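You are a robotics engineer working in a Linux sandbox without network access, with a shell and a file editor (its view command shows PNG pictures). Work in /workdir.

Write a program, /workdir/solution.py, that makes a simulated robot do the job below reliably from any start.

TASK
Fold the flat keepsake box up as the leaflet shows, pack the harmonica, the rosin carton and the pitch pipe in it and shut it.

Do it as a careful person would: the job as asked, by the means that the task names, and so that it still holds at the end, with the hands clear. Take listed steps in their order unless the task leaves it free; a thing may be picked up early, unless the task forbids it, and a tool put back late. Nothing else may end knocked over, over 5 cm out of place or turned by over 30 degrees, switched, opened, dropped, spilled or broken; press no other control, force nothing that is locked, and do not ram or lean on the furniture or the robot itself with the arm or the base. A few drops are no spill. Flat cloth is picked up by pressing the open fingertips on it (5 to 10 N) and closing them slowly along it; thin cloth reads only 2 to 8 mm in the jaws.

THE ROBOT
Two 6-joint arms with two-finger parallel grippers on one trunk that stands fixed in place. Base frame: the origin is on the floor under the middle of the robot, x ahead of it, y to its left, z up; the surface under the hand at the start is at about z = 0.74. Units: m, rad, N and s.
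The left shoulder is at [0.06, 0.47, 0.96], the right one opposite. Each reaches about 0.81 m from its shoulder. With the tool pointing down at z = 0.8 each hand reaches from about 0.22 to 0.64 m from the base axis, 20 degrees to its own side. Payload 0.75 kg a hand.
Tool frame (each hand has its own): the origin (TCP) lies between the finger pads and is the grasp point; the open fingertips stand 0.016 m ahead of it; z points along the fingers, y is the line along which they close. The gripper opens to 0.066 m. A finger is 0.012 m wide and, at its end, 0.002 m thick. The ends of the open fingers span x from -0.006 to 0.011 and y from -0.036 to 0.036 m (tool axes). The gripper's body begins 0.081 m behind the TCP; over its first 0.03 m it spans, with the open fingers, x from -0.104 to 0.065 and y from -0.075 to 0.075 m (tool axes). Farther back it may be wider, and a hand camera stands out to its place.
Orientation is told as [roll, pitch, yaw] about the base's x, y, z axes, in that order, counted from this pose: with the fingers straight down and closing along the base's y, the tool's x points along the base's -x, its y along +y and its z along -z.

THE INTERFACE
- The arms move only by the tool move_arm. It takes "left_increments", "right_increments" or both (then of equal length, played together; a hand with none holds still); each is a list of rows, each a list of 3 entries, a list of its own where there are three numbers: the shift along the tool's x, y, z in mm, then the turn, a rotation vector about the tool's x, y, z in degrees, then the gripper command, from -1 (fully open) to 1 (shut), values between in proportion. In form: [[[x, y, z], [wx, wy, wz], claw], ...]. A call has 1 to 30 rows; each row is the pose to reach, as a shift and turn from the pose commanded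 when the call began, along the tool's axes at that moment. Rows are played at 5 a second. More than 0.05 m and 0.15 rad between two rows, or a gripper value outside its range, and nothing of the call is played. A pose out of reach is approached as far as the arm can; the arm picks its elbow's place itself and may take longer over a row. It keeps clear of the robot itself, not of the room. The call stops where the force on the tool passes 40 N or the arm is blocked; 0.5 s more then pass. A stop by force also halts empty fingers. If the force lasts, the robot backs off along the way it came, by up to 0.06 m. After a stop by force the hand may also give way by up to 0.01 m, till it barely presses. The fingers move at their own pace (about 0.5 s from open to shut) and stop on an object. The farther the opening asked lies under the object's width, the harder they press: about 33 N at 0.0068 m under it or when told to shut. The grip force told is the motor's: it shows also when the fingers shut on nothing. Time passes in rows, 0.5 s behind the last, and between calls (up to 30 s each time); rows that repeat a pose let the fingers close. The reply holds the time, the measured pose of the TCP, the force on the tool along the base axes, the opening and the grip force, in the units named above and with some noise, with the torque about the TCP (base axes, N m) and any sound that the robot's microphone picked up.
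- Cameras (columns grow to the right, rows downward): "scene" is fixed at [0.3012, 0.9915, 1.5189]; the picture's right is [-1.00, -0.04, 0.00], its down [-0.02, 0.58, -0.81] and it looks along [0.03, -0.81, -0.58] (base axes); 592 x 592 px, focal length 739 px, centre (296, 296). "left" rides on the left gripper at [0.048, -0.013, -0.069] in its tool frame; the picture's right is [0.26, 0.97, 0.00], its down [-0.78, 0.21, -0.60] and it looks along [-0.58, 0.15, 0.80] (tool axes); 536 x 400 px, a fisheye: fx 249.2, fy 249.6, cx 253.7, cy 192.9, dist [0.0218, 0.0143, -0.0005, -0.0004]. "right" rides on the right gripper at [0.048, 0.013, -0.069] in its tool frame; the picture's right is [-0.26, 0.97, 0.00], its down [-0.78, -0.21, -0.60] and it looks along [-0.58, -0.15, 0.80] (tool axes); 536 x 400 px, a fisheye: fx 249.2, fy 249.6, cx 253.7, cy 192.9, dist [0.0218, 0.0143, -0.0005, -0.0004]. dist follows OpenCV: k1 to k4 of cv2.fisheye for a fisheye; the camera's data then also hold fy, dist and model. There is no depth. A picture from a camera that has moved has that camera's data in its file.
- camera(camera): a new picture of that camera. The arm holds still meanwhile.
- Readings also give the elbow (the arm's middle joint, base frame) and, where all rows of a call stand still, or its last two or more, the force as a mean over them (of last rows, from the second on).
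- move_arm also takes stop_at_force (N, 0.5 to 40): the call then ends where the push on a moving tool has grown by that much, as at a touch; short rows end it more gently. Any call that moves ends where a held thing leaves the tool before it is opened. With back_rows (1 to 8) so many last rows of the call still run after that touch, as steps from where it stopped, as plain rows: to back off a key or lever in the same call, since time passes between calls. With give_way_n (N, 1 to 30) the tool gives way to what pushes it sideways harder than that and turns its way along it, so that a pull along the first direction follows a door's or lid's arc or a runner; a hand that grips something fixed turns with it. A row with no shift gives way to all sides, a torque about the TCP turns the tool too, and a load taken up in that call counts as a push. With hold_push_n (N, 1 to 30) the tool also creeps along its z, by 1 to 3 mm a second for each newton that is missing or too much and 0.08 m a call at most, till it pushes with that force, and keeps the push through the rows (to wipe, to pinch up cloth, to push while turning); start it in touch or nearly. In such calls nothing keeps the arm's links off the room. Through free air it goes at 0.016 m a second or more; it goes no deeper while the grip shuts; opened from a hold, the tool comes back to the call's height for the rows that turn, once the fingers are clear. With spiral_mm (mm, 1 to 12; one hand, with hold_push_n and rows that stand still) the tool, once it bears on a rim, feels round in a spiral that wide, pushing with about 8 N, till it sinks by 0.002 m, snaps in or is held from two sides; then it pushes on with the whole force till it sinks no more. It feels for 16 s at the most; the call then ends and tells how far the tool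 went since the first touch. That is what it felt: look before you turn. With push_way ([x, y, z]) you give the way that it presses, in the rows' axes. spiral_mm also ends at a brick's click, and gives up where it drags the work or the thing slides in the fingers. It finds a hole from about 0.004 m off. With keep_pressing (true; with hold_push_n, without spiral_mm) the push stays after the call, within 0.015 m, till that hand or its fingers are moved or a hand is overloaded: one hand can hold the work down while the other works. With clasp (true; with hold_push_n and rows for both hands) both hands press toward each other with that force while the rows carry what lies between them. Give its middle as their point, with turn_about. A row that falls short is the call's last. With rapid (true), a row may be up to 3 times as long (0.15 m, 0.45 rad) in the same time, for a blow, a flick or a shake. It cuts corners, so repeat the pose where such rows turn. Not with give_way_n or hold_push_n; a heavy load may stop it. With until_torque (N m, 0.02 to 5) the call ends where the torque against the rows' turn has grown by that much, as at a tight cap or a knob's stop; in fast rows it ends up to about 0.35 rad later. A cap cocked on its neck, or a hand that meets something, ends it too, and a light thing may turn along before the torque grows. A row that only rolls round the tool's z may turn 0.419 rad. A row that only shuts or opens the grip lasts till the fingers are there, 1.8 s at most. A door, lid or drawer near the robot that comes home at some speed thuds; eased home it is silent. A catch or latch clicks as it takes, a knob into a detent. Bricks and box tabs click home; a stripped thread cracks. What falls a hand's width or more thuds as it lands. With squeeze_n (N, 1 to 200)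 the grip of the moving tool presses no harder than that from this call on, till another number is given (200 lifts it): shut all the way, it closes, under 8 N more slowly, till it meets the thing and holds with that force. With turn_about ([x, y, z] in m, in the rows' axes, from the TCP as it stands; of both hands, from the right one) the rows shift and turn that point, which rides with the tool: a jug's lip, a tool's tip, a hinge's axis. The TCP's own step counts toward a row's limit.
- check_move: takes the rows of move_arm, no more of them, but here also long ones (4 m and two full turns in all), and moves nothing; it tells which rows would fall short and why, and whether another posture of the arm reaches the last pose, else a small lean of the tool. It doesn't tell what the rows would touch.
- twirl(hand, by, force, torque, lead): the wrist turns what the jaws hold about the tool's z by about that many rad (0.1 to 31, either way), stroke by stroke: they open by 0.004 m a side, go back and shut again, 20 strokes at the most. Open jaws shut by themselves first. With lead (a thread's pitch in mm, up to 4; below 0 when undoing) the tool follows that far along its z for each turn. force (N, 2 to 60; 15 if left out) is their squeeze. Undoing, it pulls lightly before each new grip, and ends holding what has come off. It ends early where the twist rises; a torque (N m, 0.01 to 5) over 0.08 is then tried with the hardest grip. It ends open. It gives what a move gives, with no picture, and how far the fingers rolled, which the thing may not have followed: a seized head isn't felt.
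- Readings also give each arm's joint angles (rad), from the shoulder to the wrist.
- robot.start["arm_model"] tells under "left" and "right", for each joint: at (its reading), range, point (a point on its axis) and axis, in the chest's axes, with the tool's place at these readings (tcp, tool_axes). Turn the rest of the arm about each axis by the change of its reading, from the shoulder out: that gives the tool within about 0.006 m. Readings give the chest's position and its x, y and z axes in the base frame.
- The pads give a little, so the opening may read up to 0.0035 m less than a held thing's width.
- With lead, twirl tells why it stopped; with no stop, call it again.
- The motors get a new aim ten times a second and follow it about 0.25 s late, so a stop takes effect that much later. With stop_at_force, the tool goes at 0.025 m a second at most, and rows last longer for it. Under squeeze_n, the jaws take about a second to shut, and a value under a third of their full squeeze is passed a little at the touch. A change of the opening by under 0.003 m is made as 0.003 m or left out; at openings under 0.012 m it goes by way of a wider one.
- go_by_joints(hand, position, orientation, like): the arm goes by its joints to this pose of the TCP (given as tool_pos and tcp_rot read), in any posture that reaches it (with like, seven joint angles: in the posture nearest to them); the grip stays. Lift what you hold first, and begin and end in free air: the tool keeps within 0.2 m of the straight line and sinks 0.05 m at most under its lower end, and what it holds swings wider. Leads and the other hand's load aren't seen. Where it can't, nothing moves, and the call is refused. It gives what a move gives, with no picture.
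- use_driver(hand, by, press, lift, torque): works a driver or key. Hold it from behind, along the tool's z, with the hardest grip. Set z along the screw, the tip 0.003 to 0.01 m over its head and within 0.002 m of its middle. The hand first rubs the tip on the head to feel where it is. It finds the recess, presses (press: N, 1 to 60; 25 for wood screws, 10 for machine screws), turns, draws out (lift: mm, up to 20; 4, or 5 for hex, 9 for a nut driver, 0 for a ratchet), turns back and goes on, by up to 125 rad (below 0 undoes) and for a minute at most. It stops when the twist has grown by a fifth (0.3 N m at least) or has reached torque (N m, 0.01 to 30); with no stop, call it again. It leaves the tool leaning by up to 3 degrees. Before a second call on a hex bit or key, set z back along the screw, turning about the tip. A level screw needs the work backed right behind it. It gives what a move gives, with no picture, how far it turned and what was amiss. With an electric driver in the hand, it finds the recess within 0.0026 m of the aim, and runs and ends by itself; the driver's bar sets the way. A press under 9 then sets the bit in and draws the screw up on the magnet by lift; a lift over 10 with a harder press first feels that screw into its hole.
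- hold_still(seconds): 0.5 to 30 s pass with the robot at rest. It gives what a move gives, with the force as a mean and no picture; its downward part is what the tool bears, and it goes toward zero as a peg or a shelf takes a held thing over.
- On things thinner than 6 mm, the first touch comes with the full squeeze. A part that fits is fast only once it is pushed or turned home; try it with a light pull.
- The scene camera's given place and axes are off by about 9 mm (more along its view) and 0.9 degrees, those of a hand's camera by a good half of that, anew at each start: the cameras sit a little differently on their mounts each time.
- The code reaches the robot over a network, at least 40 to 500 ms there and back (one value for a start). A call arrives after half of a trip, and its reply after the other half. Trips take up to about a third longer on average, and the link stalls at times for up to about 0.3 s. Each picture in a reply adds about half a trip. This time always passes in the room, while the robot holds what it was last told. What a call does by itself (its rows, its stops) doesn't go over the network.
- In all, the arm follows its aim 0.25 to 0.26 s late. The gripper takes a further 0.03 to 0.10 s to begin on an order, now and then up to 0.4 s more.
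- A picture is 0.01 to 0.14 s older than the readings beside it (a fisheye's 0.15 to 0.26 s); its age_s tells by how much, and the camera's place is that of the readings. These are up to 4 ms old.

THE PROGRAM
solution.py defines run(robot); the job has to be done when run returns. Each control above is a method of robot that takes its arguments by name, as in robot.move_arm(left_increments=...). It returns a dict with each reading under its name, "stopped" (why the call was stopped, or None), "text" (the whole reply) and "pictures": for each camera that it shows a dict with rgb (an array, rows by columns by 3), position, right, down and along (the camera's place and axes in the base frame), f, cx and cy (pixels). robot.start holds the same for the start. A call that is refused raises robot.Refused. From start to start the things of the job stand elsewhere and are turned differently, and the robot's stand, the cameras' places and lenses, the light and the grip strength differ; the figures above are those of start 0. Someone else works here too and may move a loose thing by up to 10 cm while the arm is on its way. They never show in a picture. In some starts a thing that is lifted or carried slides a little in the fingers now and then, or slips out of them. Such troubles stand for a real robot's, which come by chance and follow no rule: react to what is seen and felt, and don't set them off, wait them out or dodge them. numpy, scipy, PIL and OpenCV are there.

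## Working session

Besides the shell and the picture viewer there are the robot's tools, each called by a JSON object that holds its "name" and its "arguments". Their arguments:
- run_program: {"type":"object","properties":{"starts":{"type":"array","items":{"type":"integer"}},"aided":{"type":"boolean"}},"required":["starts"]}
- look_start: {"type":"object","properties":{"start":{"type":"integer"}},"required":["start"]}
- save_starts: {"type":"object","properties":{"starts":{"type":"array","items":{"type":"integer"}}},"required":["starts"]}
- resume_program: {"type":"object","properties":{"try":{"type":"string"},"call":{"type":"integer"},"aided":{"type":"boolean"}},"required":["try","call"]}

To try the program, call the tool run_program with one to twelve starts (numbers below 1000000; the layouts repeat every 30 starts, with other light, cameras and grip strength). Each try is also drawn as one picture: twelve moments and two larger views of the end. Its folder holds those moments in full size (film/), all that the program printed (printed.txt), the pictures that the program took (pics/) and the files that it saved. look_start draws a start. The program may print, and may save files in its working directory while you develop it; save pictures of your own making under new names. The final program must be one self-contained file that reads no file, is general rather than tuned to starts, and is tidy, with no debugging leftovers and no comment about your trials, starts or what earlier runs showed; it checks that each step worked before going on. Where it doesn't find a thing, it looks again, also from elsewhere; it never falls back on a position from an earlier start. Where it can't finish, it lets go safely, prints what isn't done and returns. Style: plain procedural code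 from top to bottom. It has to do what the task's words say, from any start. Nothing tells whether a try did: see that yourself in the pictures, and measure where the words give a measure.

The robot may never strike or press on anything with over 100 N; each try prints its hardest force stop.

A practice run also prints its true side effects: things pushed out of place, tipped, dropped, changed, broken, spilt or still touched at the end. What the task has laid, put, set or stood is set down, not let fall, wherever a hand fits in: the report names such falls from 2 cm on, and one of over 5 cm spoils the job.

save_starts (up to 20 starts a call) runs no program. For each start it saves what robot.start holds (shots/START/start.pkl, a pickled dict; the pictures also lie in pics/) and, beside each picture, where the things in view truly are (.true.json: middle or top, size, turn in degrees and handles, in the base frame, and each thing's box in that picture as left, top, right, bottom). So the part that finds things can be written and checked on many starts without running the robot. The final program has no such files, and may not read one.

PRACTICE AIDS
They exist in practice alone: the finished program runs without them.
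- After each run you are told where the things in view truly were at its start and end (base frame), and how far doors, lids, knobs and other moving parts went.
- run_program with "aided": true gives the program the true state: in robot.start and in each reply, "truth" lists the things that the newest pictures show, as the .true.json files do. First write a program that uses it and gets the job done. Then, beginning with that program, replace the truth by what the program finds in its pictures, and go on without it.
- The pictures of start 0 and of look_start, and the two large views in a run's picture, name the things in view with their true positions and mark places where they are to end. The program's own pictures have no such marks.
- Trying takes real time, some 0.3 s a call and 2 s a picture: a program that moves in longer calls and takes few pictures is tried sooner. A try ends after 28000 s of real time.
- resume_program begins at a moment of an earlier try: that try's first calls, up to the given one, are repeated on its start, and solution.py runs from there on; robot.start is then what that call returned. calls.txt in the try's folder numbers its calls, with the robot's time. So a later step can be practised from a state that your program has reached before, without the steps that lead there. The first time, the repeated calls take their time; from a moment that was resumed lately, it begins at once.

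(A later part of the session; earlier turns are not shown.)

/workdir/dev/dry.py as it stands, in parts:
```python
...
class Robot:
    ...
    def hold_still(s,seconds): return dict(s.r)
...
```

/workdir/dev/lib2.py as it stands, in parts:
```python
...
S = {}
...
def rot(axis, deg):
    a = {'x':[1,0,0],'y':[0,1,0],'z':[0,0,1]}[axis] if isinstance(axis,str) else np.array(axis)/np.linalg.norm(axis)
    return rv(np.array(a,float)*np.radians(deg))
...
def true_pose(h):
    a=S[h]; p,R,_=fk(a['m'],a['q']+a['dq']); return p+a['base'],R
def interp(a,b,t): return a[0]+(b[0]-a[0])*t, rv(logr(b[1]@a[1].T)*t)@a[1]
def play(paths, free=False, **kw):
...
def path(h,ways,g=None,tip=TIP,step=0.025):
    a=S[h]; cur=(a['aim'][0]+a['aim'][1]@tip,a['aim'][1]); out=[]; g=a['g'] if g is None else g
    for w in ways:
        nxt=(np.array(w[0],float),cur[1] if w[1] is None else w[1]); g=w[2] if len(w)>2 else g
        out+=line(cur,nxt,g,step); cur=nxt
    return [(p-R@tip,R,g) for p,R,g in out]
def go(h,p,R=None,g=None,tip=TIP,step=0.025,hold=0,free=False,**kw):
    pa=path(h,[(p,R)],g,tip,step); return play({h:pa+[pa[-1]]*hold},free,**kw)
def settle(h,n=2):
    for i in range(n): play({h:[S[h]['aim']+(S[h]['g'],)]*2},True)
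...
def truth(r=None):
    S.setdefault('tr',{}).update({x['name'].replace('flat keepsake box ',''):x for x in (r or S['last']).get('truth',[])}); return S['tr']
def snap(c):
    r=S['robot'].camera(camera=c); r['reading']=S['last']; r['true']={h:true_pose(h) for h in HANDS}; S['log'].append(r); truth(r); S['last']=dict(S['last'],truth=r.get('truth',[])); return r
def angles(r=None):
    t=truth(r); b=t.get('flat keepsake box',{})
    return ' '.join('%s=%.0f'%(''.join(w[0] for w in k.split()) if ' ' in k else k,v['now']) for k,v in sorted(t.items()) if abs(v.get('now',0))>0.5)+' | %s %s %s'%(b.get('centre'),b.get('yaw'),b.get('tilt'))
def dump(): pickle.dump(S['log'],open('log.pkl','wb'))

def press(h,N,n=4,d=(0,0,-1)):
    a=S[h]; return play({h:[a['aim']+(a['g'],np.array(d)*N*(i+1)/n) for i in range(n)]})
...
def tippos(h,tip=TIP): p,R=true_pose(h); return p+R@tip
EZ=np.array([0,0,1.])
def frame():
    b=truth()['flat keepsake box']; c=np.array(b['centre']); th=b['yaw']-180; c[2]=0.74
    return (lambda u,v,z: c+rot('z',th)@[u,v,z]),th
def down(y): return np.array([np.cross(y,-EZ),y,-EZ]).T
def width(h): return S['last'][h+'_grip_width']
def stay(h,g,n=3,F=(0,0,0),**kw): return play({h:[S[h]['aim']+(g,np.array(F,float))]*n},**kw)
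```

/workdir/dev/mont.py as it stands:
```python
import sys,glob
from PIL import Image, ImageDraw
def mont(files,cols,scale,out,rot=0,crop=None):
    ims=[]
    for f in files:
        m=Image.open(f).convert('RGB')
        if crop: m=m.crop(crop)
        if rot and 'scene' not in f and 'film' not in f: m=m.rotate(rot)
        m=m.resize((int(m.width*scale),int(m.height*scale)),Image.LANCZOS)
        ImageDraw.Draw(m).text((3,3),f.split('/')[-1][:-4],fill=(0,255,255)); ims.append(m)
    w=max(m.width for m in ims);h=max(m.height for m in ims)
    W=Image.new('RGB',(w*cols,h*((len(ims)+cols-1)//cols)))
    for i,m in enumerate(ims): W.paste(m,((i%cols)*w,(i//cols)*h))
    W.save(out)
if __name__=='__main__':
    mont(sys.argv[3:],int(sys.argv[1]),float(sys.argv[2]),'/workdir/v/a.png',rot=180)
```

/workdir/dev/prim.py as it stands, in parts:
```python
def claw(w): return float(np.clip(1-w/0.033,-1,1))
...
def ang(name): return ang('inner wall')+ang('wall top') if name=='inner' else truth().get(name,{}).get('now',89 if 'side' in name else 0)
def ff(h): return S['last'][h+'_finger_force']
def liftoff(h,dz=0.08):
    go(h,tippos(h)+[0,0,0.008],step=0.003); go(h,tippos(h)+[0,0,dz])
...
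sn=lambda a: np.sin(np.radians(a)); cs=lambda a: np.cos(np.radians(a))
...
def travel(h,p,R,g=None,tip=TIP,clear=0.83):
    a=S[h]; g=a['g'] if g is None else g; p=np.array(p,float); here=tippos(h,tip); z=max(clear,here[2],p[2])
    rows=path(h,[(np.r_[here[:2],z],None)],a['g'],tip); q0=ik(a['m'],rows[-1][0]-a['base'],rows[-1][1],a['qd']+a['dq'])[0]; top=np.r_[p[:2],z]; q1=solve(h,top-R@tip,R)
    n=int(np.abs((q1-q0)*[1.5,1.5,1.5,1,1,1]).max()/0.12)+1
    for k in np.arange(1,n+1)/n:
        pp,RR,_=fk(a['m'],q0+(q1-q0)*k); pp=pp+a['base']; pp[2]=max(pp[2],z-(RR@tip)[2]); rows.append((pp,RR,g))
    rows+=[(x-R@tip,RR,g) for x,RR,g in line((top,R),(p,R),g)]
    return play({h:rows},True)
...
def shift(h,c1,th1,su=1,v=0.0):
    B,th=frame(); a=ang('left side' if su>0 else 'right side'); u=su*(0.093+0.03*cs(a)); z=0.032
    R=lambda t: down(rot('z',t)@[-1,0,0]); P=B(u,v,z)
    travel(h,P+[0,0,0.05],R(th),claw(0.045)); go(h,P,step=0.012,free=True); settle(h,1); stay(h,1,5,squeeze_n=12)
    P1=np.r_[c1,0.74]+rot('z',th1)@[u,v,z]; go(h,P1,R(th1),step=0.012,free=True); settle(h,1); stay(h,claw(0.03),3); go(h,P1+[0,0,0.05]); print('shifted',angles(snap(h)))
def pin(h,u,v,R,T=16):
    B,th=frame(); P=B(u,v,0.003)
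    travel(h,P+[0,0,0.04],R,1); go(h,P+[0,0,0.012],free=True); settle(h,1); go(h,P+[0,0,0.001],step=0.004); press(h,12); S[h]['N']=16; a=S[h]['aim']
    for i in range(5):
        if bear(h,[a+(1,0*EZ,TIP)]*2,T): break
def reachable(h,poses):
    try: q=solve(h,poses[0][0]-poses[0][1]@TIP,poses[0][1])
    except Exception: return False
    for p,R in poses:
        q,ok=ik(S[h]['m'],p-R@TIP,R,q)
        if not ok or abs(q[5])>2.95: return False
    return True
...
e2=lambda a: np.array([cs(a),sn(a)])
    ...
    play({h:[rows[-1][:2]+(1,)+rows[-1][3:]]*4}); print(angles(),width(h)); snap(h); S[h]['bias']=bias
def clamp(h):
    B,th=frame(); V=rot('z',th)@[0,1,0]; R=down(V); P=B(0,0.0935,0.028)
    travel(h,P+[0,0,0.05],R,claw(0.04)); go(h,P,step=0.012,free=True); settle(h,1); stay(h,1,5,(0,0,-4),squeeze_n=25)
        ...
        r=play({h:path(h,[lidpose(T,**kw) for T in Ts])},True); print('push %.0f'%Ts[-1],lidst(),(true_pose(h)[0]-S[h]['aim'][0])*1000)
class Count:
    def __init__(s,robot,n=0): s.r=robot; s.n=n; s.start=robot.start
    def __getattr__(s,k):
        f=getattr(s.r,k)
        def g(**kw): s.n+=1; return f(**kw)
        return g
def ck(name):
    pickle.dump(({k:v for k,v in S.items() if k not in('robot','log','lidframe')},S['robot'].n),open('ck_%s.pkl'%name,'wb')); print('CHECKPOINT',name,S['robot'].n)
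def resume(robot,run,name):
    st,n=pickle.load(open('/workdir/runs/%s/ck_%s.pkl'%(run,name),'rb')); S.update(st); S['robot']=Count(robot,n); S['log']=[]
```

```bash
cd /workdir; grep " ear " runs/041_start19/printed.txt | cut -c1-220; python3 - <<'E'
s=open('dev/prim.py').read()
a=s.index('def clamp('); b=s.index('class Count')
s=s[:a]+'''def clamp(h,side=0):
    B,th=frame(); V=rot('z',th)@[0,1,0]; R=rot(V,-side)@down(V); P=B(0,0.0935,0.028)
    travel(h,P+[0,0,0.05],R,claw(0.04)); go(h,P,step=0.012,free=True); settle(h,1); stay(h,1,5,(0,0,-4),squeeze_n=25)
def unclamp(h):
    stay(h,claw(0.04),3); go(h,tippos(h)+[0,0,0.06])
def crimp(h,su):
    B,th=frame(); side='left' if su>0 else 'right'; name=side+' back ear'; b0=ang(name); sa=ang(side+' side')
    U=rot('z',th)@[su,0,0]; V=rot('z',th)@[0,-1,0]; H=B(su*(0.0915+0.04*cs(sa)),-0.0932,0.028)
    def pose(b,s):
        d=V*cs(b)-U*sn(b); g=min(42,(180-b)*0.5); y=U*cs(g)-V*sn(g); T=H+d*0.036+(-V*sn(b)-U*cs(b))*-0.002
        w=np.clip(((H-T)@U+0.002+0.016*sn(g))/cs(g),0.003,0.066); return T+y*w/2,down(s*y),claw(w)
    bs=np.linspace(b0-18,180,18)
    s=[s for s in (1,-1) if reachable(h,[pose(b,s)[:2] for b in bs])][0]; p,R,g=pose(bs[0],s)
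    travel(h,p+EZ*0.04,R,g,clear=0.815); go(h,p,step=0.012,free=True); settle(h,1); msg='%s %.0f s%d'%(name,b0,s)
    for part in np.array_split(bs,3):
        play({h:path(h,[pose(b,s) for b in part])},squeeze_n=30); msg+=' [%.0f/%.0f w%.0f f%.0f]'%(ang(name),part[-1],width(h)*1000,ff(h))
    stay(h,1,3); msg+=' [%.0f w%.0f f%.0f]'%(ang(name),width(h)*1000,ff(h))
    play({h:path(h,[pose(b,s) for b in bs[::-2]])}); go(h,pose(bs[1],s)[0]+EZ*0.04); print(msg,angles())
def lidpt(b,T,r,off=0): return np.array([-0.0965,0.0015])+0.051*e2(180-b)+r*e2(180-T)+off*e2(270-T)
def lidst(): return ' '.join('%s=%.0f'%(k,ang(n)) for k,n in (('bw','back wall'),('lid','lid'),('flap','lid flap'),('lw','left lid wing'),('rw','right lid wing'),('be','left back ear'),('ls','left side'),('wt','wall top')))+' %s %s %s'%tuple(truth()['flat keepsake box'][k] for k in ('centre','yaw','tilt'))
def lidlift(h):
    B,th=frame(); U=rot('z',th)@[1,0,0]; wa=ang('left lid wing')
    pose=lambda T: (B(0.087+0.028*cs(wa),*lidpt(T,T,0.065,-0.02)),rot(U,-T*0.4)@down(-U))
    p,R=pose(0); travel(h,p+EZ*0.05,R,claw(0.035)); go(h,p,step=0.012,free=True); settle(h,1); stay(h,1,4,squeeze_n=20); snap('scene')
    for Ts in np.array_split(np.linspace(0,94,19),4): play({h:path(h,[pose(T) for T in Ts])}); print('lift',Ts[-1],lidst(),(true_pose(h)[0]-S[h]['aim'][0])*1000,width(h))
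    snap('scene')
    play({h:path(h,[pose(T) for T in np.linspace(94,55,7)])}); stay(h,claw(0.03),3); p,R=pose(55); go(h,p+rot(U,-45)@EZ*0.05); print('lifted',lidst())
'''+s[b:]
open('dev/prim.py','w').write(s)
E
cat > dev/e14.py <<'E'
def run(robot):
    resume(robot,'052_start19','wing2'); h='right'
    shift(h,(0.36,-0.09),0,v=-0.02); snap('scene'); go(h,[0.36,-0.25,0.88])
    clamp('left',15); snap(h); crimp(h,1); snap(h); crimp(h,-1); snap(h); unclamp('left'); go('left',[0.33,0.12,0.92]); ck('crimped')
    shift(h,(0.31,-0.08),0,v=-0.02); go(h,[0.38,-0.3,0.9]); snap(h); snap('scene'); ck('left')
    pin('left',-0.03,-0.02,rot('x',-25)@down(np.array([1.,0,0])),22); snap('left'); lidlift(h); snap('scene'); liftoff('left'); ck('raised'); snap('left'); snap(h)
    dump()
E
cat dev/lib2.py dev/prim.py dev/e14.py > solution.py
```

```text
left back ear -11 s-1 w1.8 [43/43 side91 w1.8 e[ 0.1 -0.2 -0.4]] [98/98 side90 w1.8 e[0.4 0.6 0.3]] [152/152 side90 w1.8 e[-0.2  1.8  0.4]] lbe=79 lfe=-11 ls=85 rbe=-9 rfe=-9 | [0.378, -0.253, 0.742] -180.0 0
right back ear -9 s1 w1.8 [45/45 side92 w1.8 e[1.2 0.6 1.7]] [93/95 side92 w2.2 e[-0.3 -4.9  1.4]] [151/151 side93 w2.0 e[ 1.6 -4.   1.4]] lbe=79 lfe=-11 rbe=79 rfe=-9 rs=84 | [0.378, -0.253, 0.742] -180.0 0
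right front ear -9 s1 w1.8 [44/44 side90 w1.8 e[-1.7 -0.5  0. ]] [98/98 side90 w1.8 e[-1.8  0.1  0.1]] [150/151 side90 w1.8 e[-0.2 -0.1 -0.1]] lbe=79 lfe=-11 ls=85 rbe=79 rfe=79 rs=85 | [0.378, -0.253, 0.742] -180.0 0
left front ear -11 s-1 w2.0 [43/43 side91 w1.8 e[-2.2  1.9 -0.7]] [97/98 side92 w1.8 e[-1.6  1.5 -0.7]] [151/152 side92 w1.8 e[-1.9  2.2  0.9]] lbe=79 lfe=79 ls=84 rbe=79 rfe=79 rs=85 | [0.378, -0.253, 0.742] -180.0 0
```

{"name": "resume_program", "arguments": {"try": "052_start19", "call": 1009, "aided": true}}

```text
start 19: the program crashed; ended at 1562 s after 31 calls; force stops 0; side effects: flat box front is still touched; flat box inner is still touched; flat box right side is still touched; flat box right back ear is still touched; picture: runs/053_start19/film.png
truly, at the start (base frame, m): flat keepsake box middle [0.386, -0.026, 0.741], turned 179.0 degrees; harmonica middle [0.341, 0.387, 0.749], turned -59.0 degrees; flat keepsake box inside top [0.386, -0.027, 0.743], turned 179.0 degrees; rosin carton middle [0.276, 0.246, 0.749], turned -162.0 degrees; pitch pipe middle [0.443, 0.278, 0.748], turned 76.0 degrees; flat keepsake box right side middle [0.269, -0.023, 0.741], turned to 0.0 degrees (shut 90.0, open 0.0); flat keepsake box right front ear middle [0.272, 0.1, 0.741], turned to -0.0 degrees (shut 90.0, open 0.0); flat keepsake box front wall middle [0.389, 0.097, 0.741], turned to -0.0 degrees (shut 90.0, open 0.0); flat keepsake box wall top middle [0.39, 0.125, 0.741], turned to -0.0 degrees (shut 90.0, open 0.0); flat keepsake box inner wall middle [0.39, 0.154, 0.741], turned to 0.0 degrees (shut 90.0, open 0.0); flat keepsake box right back ear middle [0.266, -0.144, 0.741], turned to 0.0 degrees (shut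 90.0, open 0.0); flat keepsake box back wall middle [0.383, -0.148, 0.741], turned to -0.0 degrees (shut 90.0, open 0.0); flat keepsake box left side middle [0.503, -0.029, 0.741], turned to 0.0 degrees (shut 90.0, open 0.0); flat keepsake box left front ear middle [0.506, 0.094, 0.741], turned to -0.0 degrees (shut 90.0, open 0.0); flat keepsake box left back ear middle [0.5, -0.15, 0.741], turned to 0.0 degrees (shut 90.0, open 0.0); flat keepsake box right lid wing middle [0.272, -0.265, 0.741], turned to 0.0 degrees (shut 90.0, open 0.0)
truly, at the end (base frame, m): flat keepsake box middle [0.369, -0.082, 0.742], turned -178.0 degrees; harmonica middle [0.341, 0.387, 0.749], turned -59.0 degrees; flat keepsake box inside top [0.369, -0.083, 0.743], turned -178.0 degrees; rosin carton middle [0.276, 0.246, 0.749], turned -162.0 degrees; pitch pipe middle [0.443, 0.278, 0.748], turned 76.0 degrees; flat keepsake box inner wall middle [0.366, 0.008, 0.768], turned to 93.2 degrees (shut 90.0, open 0.0); flat keepsake box front wall middle [0.366, 0.015, 0.767], turned to 89.5 degrees (shut 90.0, open 0.0); flat keepsake box wall top middle [0.366, 0.012, 0.793], turned to 87.3 degrees (shut 90.0, open 0.0); flat keepsake box right back ear middle [0.303, -0.161, 0.767], turned to 125.0 degrees (shut 90.0, open 0.0); flat keepsake box right front ear middle [0.303, 0.01, 0.767], turned to 89.6 degrees (shut 90.0, open 0.0); flat keepsake box right side middle [0.277, -0.085, 0.767], turned to 89.3 degrees (shut 90.0, open 0.0); flat keepsake box back wall middle [0.373, -0.204, 0.742], turned to -0.0 degrees (shut 90.0, open 0.0); flat keepsake box left side middle [0.461, -0.079, 0.767], turned to 89.5 degrees (shut 90.0, open 0.0); flat keepsake box left back ear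 middle [0.435, -0.169, 0.767], turned to 96.7 degrees (shut 90.0, open 0.0); flat keepsake box right lid wing middle [0.291, -0.327, 0.762], turned to 93.4 degrees (shut 90.0, open 0.0); flat keepsake box lid middle [0.377, -0.321, 0.741], turned to 0.0 degrees (shut 90.0, open 0.0)
truly, parts that move: flat keepsake box right side turns from 90 (shut) to 0 (open) degrees: 0 at the start, 0 to 89.3 on the way, 89.3 at the end; flat keepsake box right front ear turns from 90 (shut) to 0 (open) degrees: -0 at the start, -0 to 89.6 on the way, 89.6 at the end; flat keepsake box front wall turns from 90 (shut) to 0 (open) degrees: -0 at the start, -0 to 89.6 on the way, 89.5 at the end; flat keepsake box wall top turns from 90 (shut) to 0 (open) degrees: -0 at the start, -0 to 87.5 on the way, 87.3 at the end; flat keepsake box inner wall turns from 90 (shut) to 0 (open) degrees: 0 at the start, 0 to 93.2 on the way, 93.2 at the end; flat keepsake box right back ear turns from 90 (shut) to 0 (open) degrees: 0 at the start, 0 to 125 on the way, 125 at the end; flat keepsake box back wall turns from 90 (shut) to 0 (open) degrees: -0 at the start, -0.4 to 0.1 on the way, -0 at the end; flat keepsake box left side turns from 90 (shut) to 0 (open) degrees: 0 at the start, 0 to 89.5 on the way, 89.5 at the end
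shifted fw=89 iw=92 lbe=79 lfe=90 llw=92 ls=89 lf=96 rbe=78 rfe=90 rlw=94 rs=89 wt=87 | [0.364, -0.088, 0.742] 180.0 0
left back ear 78 s1 [99/96 w64 f0] [138/138 w36 f0] [172/180 w7 f22] [172 w7 f22] fw=90 iw=93 lbe=97 lfe=90 llw=92 ls=90 lf=96 rbe=78 rfe=90 rlw=94 rs=89 wt=87 | [0.367, -0.082, 0.741] -179.0 0
Traceback (most recent call last):
  File "solution.py", line 300, in run
    clamp('left',15); snap(h); crimp(h,1); snap(h); crimp(h,-1); snap(h); unclamp('left'); go('left',[0.33,0.12,0.92]); ck('crimped')
                                                    ~~~~~^^^^^^
  File "solution.py", line 275, in crimp
    play({h:path(h,[pose(b,s) for b in part])},squeeze_n=30); msg+=' [%.0f/%.0f w%.0f f%.0f]'%(ang(name),part[-1],width(h)*1000,ff(h))
    ~~~~^^^^^^^^^^^^^^^^^^^^^^^^^^^^^^^^^^^^^^^^^^^^^^^^^^^^
  File "solution.py", line 83, in play
    if 'out of reach' in r['text']: raise Exception([l for l in r['text'].split('\n') if 'out of reach' in l])
                                    ^^^^^^^^^^^^^^^^^^^^^^^^^^^^^^^^^^^^^^^^^^^^^^^^^^^^^^^^^^^^^^^^^^^^^^^^^^
Exception: ['right hand out of reach, approached as far as the arm can: row 4 (row 4: the arm would meet the other arm; short by 0.002 m and 0.07 rad)']
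```

```bash
cd /workdir; python3 - <<'E'
s=open('dev/prim.py').read()
s=s.replace("""def pin(h,u,v,R,T=16):
    B,th=frame(); P=B(u,v,0.003)""","""def pin(h,u,v,R,T=16,z=0.003):
    B,th=frame(); P=B(u,v,z)""")
open('dev/prim.py','w').write(s)
E
cat > dev/e14.py <<'E'
def run(robot):
    resume(robot,'052_start19','wing2'); h='right'
    shift(h,(0.36,-0.09),0,v=-0.02); snap('scene'); go(h,[0.36,-0.25,0.88])
    pin('left',0,0.092,rot('x',-45)@down(np.array([1.,0,0])),14,0.056); snap(h); crimp(h,1); snap(h); crimp(h,-1); snap(h); liftoff('left'); go('left',[0.33,0.12,0.92]); ck('crimped')
    shift(h,(0.31,-0.08),0,v=-0.02); go(h,[0.38,-0.3,0.9]); snap(h); snap('scene'); ck('left')
    pin('left',-0.03,-0.02,rot('x',-25)@down(np.array([1.,0,0])),22); snap('left'); lidlift(h); snap('scene'); liftoff('left'); ck('raised'); snap('left'); snap(h)
    dump()
E
cat dev/lib2.py dev/prim.py dev/e14.py > solution.py
```

```text
(no output)
```

{"name": "resume_program", "arguments": {"try": "052_start19", "call": 1009, "aided": true}}

```text
start 19: the program ran to its end; ended at 1634 s after 80 calls; force stops 0; side effects: none; picture: runs/054_start19/film.png
truly, at the start (base frame, m): flat keepsake box middle [0.386, -0.026, 0.741], turned 179.0 degrees; harmonica middle [0.341, 0.387, 0.749], turned -59.0 degrees; flat keepsake box inside top [0.386, -0.027, 0.743], turned 179.0 degrees; rosin carton middle [0.276, 0.246, 0.749], turned -162.0 degrees; pitch pipe middle [0.443, 0.278, 0.748], turned 76.0 degrees; flat keepsake box right side middle [0.269, -0.023, 0.741], turned to 0.0 degrees (shut 90.0, open 0.0); flat keepsake box right front ear middle [0.272, 0.1, 0.741], turned to -0.0 degrees (shut 90.0, open 0.0); flat keepsake box front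 wall middle [0.389, 0.097, 0.741], turned to -0.0 degrees (shut 90.0, open 0.0); flat keepsake box wall top middle [0.39, 0.125, 0.741], turned to -0.0 degrees (shut 90.0, open 0.0); flat keepsake box inner wall middle [0.39, 0.154, 0.741], turned to 0.0 degrees (shut 90.0, open 0.0); flat keepsake box right back ear middle [0.266, -0.144, 0.741], turned to 0.0 degrees (shut 90.0, open 0.0); flat keepsake box back wall middle [0.383, -0.148, 0.741], turned to -0.0 degrees (shut 90.0, open 0.0); flat keepsake box left side middle [0.503, -0.029, 0.741], turned to 0.0 degrees (shut 90.0, open 0.0); flat keepsake box left front ear middle [0.506, 0.094, 0.741], turned to -0.0 degrees (shut 90.0, open 0.0); flat keepsake box left back ear middle [0.5, -0.15, 0.741], turned to 0.0 degrees (shut 90.0, open 0.0); flat keepsake box right lid wing middle [0.272, -0.265, 0.741], turned to 0.0 degrees (shut 90.0, open 0.0)
truly, at the end (base frame, m): flat keepsake box middle [0.313, -0.08, 0.741], turned 180.0 degrees; harmonica middle [0.341, 0.387, 0.749], turned -59.0 degrees; flat keepsake box inside top [0.313, -0.081, 0.743], turned 180.0 degrees; rosin carton middle [0.276, 0.246, 0.749], turned -162.0 degrees; pitch pipe middle [0.443, 0.278, 0.748], turned 76.0 degrees; flat keepsake box right side middle [0.221, -0.079, 0.767], turned to 89.2 degrees (shut 90.0, open 0.0); flat keepsake box right back ear middle [0.249, -0.17, 0.767], turned to 95.9 degrees (shut 90.0, open 0.0); flat keepsake box wall top middle [0.313, 0.014, 0.793], turned to 87.3 degrees (shut 90.0, open 0.0); flat keepsake box inner wall middle [0.313, 0.01, 0.768], turned to 91.9 degrees (shut 90.0, open 0.0); flat keepsake box left back ear middle [0.376, -0.17, 0.767], turned to 95.9 degrees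 (shut 90.0, open 0.0); flat keepsake box left side middle [0.405, -0.08, 0.767], turned to 89.4 degrees (shut 90.0, open 0.0); flat keepsake box back wall middle [0.312, -0.2, 0.752], turned to 25.0 degrees (shut 90.0, open 0.0); flat keepsake box left lid wing middle [0.398, -0.302, 0.82], turned to 91.2 degrees (shut 90.0, open 0.0); flat keepsake box left front ear middle [0.376, 0.013, 0.767], turned to 89.6 degrees (shut 90.0, open 0.0); flat keepsake box lid middle [0.312, -0.306, 0.8], turned to -1.4 degrees (shut 90.0, open 0.0); flat keepsake box right lid wing middle [0.226, -0.301, 0.82], turned to 93.3 degrees (shut 90.0, open 0.0)
truly, parts that move: flat keepsake box right side turns from 90 (shut) to 0 (open) degrees: 0 at the start, 0 to 89.3 on the way, 89.2 at the end; flat keepsake box right front ear turns from 90 (shut) to 0 (open) degrees: -0 at the start, -0 to 89.6 on the way, 89.6 at the end; flat keepsake box front wall turns from 90 (shut) to 0 (open) degrees: -0 at the start, -0 to 89.5 on the way, 89.4 at the end; flat keepsake box wall top turns from 90 (shut) to 0 (open) degrees: -0 at the start, -0 to 87.4 on the way, 87.3 at the end; flat keepsake box inner wall turns from 90 (shut) to 0 (open) degrees: 0 at the start, 0 to 91.9 on the way, 91.9 at the end; flat keepsake box right back ear turns from 90 (shut) to 0 (open) degrees: 0 at the start, 0 to 172 on the way, 95.9 at the end; flat keepsake box back wall turns from 90 (shut) to 0 (open) degrees: -0 at the start, -0.9 to 90.7 on the way, 25 at the end; flat keepsake box left side turns from 90 (shut) to 0 (open) degrees: 0 at the start, 0 to 89.5 on the way, 89.4 at the end
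shifted fw=89 iw=92 lbe=78 lfe=90 llw=92 ls=89 lf=96 rbe=78 rfe=90 rlw=94 rs=89 wt=87 | [0.365, -0.099, 0.741] -180.0 0
left back ear 78 s1 [100/96 w64 f0] [142/138 w36 f0] [172/180 w7 f25] [172 w7 f25] fw=90 iw=92 lbe=96 lfe=90 llw=92 ls=89 lf=96 rbe=78 rfe=90 rlw=93 rs=89 wt=87 | [0.367, -0.099, 0.741] -179.0 0
right back ear 78 s1 [102/96 w66 f0] [141/138 w36 f0] [172/180 w8 f19] [172 w8 f18] fw=89 iw=92 lbe=96 lfe=90 llw=92 ls=89 lf=96 rbe=96 rfe=90 rlw=93 rs=89 wt=87 | [0.369, -0.1, 0.742] -178.0 0
CHECKPOINT crimped 1050
shifted fw=89 iw=92 lbe=96 lfe=90 llw=92 ls=89 lf=96 rbe=96 rfe=90 rlw=93 rs=89 wt=87 | [0.314, -0.081, 0.742] 180.0 0
CHECKPOINT left 1062
lift 20.88888888888889 bw=21 lid=-3 flap=96 lw=90 rw=93 be=96 ls=89 wt=87 [0.313, -0.081, 0.741] 180.0 0 [-0.5 -1.7 -3.7] 0.002
lift 47.0 bw=46 lid=-3 flap=96 lw=90 rw=93 be=96 ls=89 wt=87 [0.313, -0.081, 0.741] 180.0 0 [-0.6 -2.3 -3.2] 0.002
lift 73.11111111111111 bw=71 lid=-4 flap=96 lw=89 rw=93 be=96 ls=89 wt=87 [0.314, -0.08, 0.741] 180.0 0 [ 0.4 -6.2 -3. ] 0.002
lift 94.0 bw=90 lid=-4 flap=96 lw=88 rw=93 be=96 ls=89 wt=87 [0.314, -0.08, 0.741] -180.0 0 [ 1.7 -6.1 -0.5] 0.002
lifted bw=25 lid=-1 flap=96 lw=91 rw=93 be=96 ls=89 wt=87 [0.313, -0.08, 0.741] 180.0 0
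CHECKPOINT raised 1087
```

```bash
cd /workdir; python3 - <<'E'
s=open('dev/prim.py').read()
s=s.replace("class Count","""def stop(h):
    B,th=frame(); U=rot('z',th)@[1,0,0]; V=rot('z',th)@[0,1,0]; R=rot(U,-50)@down(U); P=B(0,0.1025,0.038)
    travel(h,P+V*0.02+EZ*0.02,R,1); go(h,P,step=0.008,free=True); settle(h,1)
def shut(h,upto=180):
    B,th=frame(); U=rot('z',th)@[1,0,0]; T0=ang('back wall')+ang('lid')
    def pose(T,r=None,off=0.005):
        r=r or np.interp(T,[55,88],[0.15,0.06]); return B(0,*lidpt(min(T,90),T,r,off)),rot(U,np.clip(155-T,10,min(80,36+T)))@down(U)
    p,R=pose(T0,0.22,0.04); travel(h,p,R,1,clear=0.74+lidpt(T0,T0,0.183,-0.042)[1]+0.06); go(h,*pose(T0,off=0.03),free=True); settle(h,1)
    for Ts in np.array_split(np.arange(T0,upto+0.1,3),13):
        r=play({h:path(h,[pose(T) for T in Ts])},True); print('push %.0f'%Ts[-1],lidst(),(true_pose(h)[0]-S[h]['aim'][0])*1000)
        if Ts[0]<=140<=Ts[-1]+3: snap('scene'); ck('half')
class Count""")
open('dev/prim.py','w').write(s)
E
cat > dev/e14.py <<'E'
def run(robot):
    resume(robot,'054_start19','raised'); h='right'
    snap('scene'); stop('left'); snap('left'); shut(h); snap('scene'); snap('left'); ck('down')
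    for N in (5,10,20): press(h,N,2); print(N,lidst())
    snap('left'); liftoff(h); snap(h); print('off',lidst()); S['robot'].hold_still(seconds=3); snap(h); snap('scene'); print('off',lidst())
    dump()
E
cat dev/lib2.py dev/prim.py dev/e14.py > solution.py
```

```text
(no output)
```

{"name": "resume_program", "arguments": {"try": "054_start19", "call": 1087, "aided": true}}

```text
start 19: the program ran to its end; ended at 1686 s after 35 calls; force stops 0; side effects: flat box front is still touched; flat box lid is still touched; picture: runs/055_start19/film.png
truly, at the start (base frame, m): flat keepsake box middle [0.386, -0.026, 0.741], turned 179.0 degrees; harmonica middle [0.341, 0.387, 0.749], turned -59.0 degrees; flat keepsake box inside top [0.386, -0.027, 0.743], turned 179.0 degrees; rosin carton middle [0.276, 0.246, 0.749], turned -162.0 degrees; pitch pipe middle [0.443, 0.278, 0.748], turned 76.0 degrees; flat keepsake box right side middle [0.269, -0.023, 0.741], turned to 0.0 degrees (shut 90.0, open 0.0); flat keepsake box right front ear middle [0.272, 0.1, 0.741], turned to -0.0 degrees (shut 90.0, open 0.0); flat keepsake box front wall middle [0.389, 0.097, 0.741], turned to -0.0 degrees (shut 90.0, open 0.0); flat keepsake box wall top middle [0.39, 0.125, 0.741], turned to -0.0 degrees (shut 90.0, open 0.0); flat keepsake box inner wall middle [0.39, 0.154, 0.741], turned to 0.0 degrees (shut 90.0, open 0.0); flat keepsake box right back ear middle [0.266, -0.144, 0.741], turned to 0.0 degrees (shut 90.0, open 0.0); flat keepsake box back wall middle [0.383, -0.148, 0.741], turned to -0.0 degrees (shut 90.0, open 0.0); flat keepsake box left side middle [0.503, -0.029, 0.741], turned to 0.0 degrees (shut 90.0, open 0.0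); flat keepsake box left front ear middle [0.506, 0.094, 0.741], turned to -0.0 degrees (shut 90.0, open 0.0); flat keepsake box left back ear middle [0.5, -0.15, 0.741], turned to 0.0 degrees (shut 90.0, open 0.0); flat keepsake box right lid wing middle [0.272, -0.265, 0.741], turned to 0.0 degrees (shut 90.0, open 0.0)
truly, at the end (base frame, m): flat keepsake box middle [0.312, -0.079, 0.741], turned 180.0 degrees; harmonica middle [0.341, 0.387, 0.749], turned -59.0 degrees; rosin carton middle [0.276, 0.246, 0.749], turned -162.0 degrees; flat keepsake box wall top middle [0.313, 0.014, 0.793], turned to 87.3 degrees (shut 90.0, open 0.0); flat keepsake box front wall middle [0.313, 0.018, 0.767], turned to 89.5 degrees (shut 90.0, open 0.0); flat keepsake box lid middle [0.312, -0.122, 0.856], turned to 57.4 degrees (shut 90.0, open 0.0); flat keepsake box inner wall middle [0.313, 0.011, 0.768], turned to 91.9 degrees (shut 90.0, open 0.0); flat keepsake box lid flap middle [0.312, -0.044, 0.905], turned to 95.3 degrees (shut 90.0, open 0.0); flat keepsake box left lid wing middle [0.398, -0.106, 0.844], turned to 91.2 degrees (shut 90.0, open 0.0); flat keepsake box right lid wing middle [0.226, -0.105, 0.845], turned to 93.3 degrees (shut 90.0, open 0.0); flat keepsake box back wall middle [0.311, -0.181, 0.767], turned to 77.5 degrees (shut 90.0, open 0.0); flat keepsake box right side middle [0.221, -0.078, 0.767], turned to 89.9 degrees (shut 90.0, open 0.0); box leaflet middle [0.759, -0.119, 0.873], turned -92.0 degrees
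truly, parts that move: flat keepsake box right side turns from 90 (shut) to 0 (open) degrees: 0 at the start, 0 to 89.9 on the way, 89.9 at the end; flat keepsake box right front ear turns from 90 (shut) to 0 (open) degrees: -0 at the start, -0 to 89.6 on the way, 89.6 at the end; flat keepsake box front wall turns from 90 (shut) to 0 (open) degrees: -0 at the start, -0 to 90.1 on the way, 89.5 at the end; flat keepsake box wall top turns from 90 (shut) to 0 (open) degrees: -0 at the start, -0 to 87.4 on the way, 87.3 at the end; flat keepsake box inner wall turns from 90 (shut) to 0 (open) degrees: 0 at the start, 0 to 91.9 on the way, 91.9 at the end; flat keepsake box right back ear turns from 90 (shut) to 0 (open) degrees: 0 at the start, 0 to 172 on the way, 89.8 at the end; flat keepsake box back wall turns from 90 (shut) to 0 (open) degrees: -0 at the start, -0.9 to 91.2 on the way, 77.5 at the end; flat keepsake box left side turns from 90 (shut) to 0 (open) degrees: 0 at the start, 0 to 89.9 on the way, 89.9 at the end
push 36 bw=37 lid=-1 flap=96 lw=91 rw=93 be=96 ls=89 wt=87 [0.313, -0.08, 0.742] 180.0 0 [-1.   0.3 -2.4]
push 48 bw=48 lid=1 flap=96 lw=91 rw=93 be=96 ls=89 wt=87 [0.313, -0.08, 0.742] 180.0 0 [-0.4 -0.4  1.5]
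push 60 bw=58 lid=3 flap=96 lw=91 rw=93 be=96 ls=89 wt=87 [0.313, -0.079, 0.742] 180.0 0 [-1.5 -1.3 -0.3]
push 72 bw=69 lid=4 flap=96 lw=91 rw=93 be=96 ls=89 wt=87 [0.313, -0.079, 0.741] 180.0 0 [ 1.7 -0.2  1.1]
push 84 bw=80 lid=5 flap=96 lw=91 rw=93 be=96 ls=89 wt=87 [0.313, -0.079, 0.742] 180.0 0 [ 1.8 -0.4  2.2]
push 96 bw=90 lid=5 flap=96 lw=91 rw=93 be=96 ls=89 wt=87 [0.313, -0.079, 0.742] 180.0 0 [ 0.2 -0.5  0.2]
push 108 bw=91 lid=12 flap=96 lw=91 rw=93 be=96 ls=89 wt=87 [0.313, -0.079, 0.742] 180.0 0 [ 1.2 -2.6  1. ]
push 120 bw=91 lid=27 flap=96 lw=91 rw=93 be=96 ls=89 wt=87 [0.313, -0.079, 0.741] 180.0 0 [1.  0.5 0.4]
push 132 bw=91 lid=39 flap=96 lw=91 rw=93 be=96 ls=89 wt=87 [0.313, -0.079, 0.741] 180.0 0 [0.7 0.6 0. ]
push 144 bw=91 lid=50 flap=96 lw=91 rw=93 be=96 ls=89 wt=87 [0.313, -0.079, 0.741] 180.0 0 [ 0.8 -0.2  0.3]
CHECKPOINT half 1107
push 156 bw=91 lid=61 flap=96 lw=91 rw=93 be=96 ls=89 wt=87 [0.313, -0.079, 0.741] 180.0 0 [ 0.8 -0.5  0.6]
push 168 bw=91 lid=73 flap=96 lw=91 rw=93 be=96 ls=89 wt=87 [0.313, -0.079, 0.741] 180.0 0 [ 0.  -0.1 -0.5]
push 180 bw=91 lid=76 flap=96 lw=91 rw=93 be=98 ls=89 wt=87 [0.314, -0.078, 0.741] 180.0 0 [1.3 0.2 8.4]
CHECKPOINT down 1112
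5 bw=91 lid=76 flap=97 lw=91 rw=93 be=108 ls=89 wt=87 [0.314, -0.077, 0.741] 180.0 0
10 bw=91 lid=90 flap=96 lw=91 rw=93 be=103 ls=89 wt=87 [0.312, -0.08, 0.741] 180.0 0
20 bw=91 lid=91 flap=96 lw=91 rw=93 be=103 ls=90 wt=87 [0.312, -0.08, 0.741] 180.0 0
off bw=78 lid=58 flap=95 lw=91 rw=93 be=103 ls=90 wt=87 [0.312, -0.079, 0.742] 180.0 0
off bw=78 lid=57 flap=95 lw=91 rw=93 be=103 ls=90 wt=87 [0.312, -0.079, 0.741] 180.0 0
```

```bash
cd /workdir; ls runs/055_start19/pics | grep png | tail -9; ls v | head -50; python3 dev/mont.py 3 1 $(ls runs/055_start19/pics/*.png | tail -8 | head -6)
```

```text
1173_scene.png
1177_left.png
1192_scene.png
1196_scene.png
1197_left.png
1201_left.png
1204_right.png
1206_right.png
1207_scene.png
a.png
a0.png
a1.png
b.png
```

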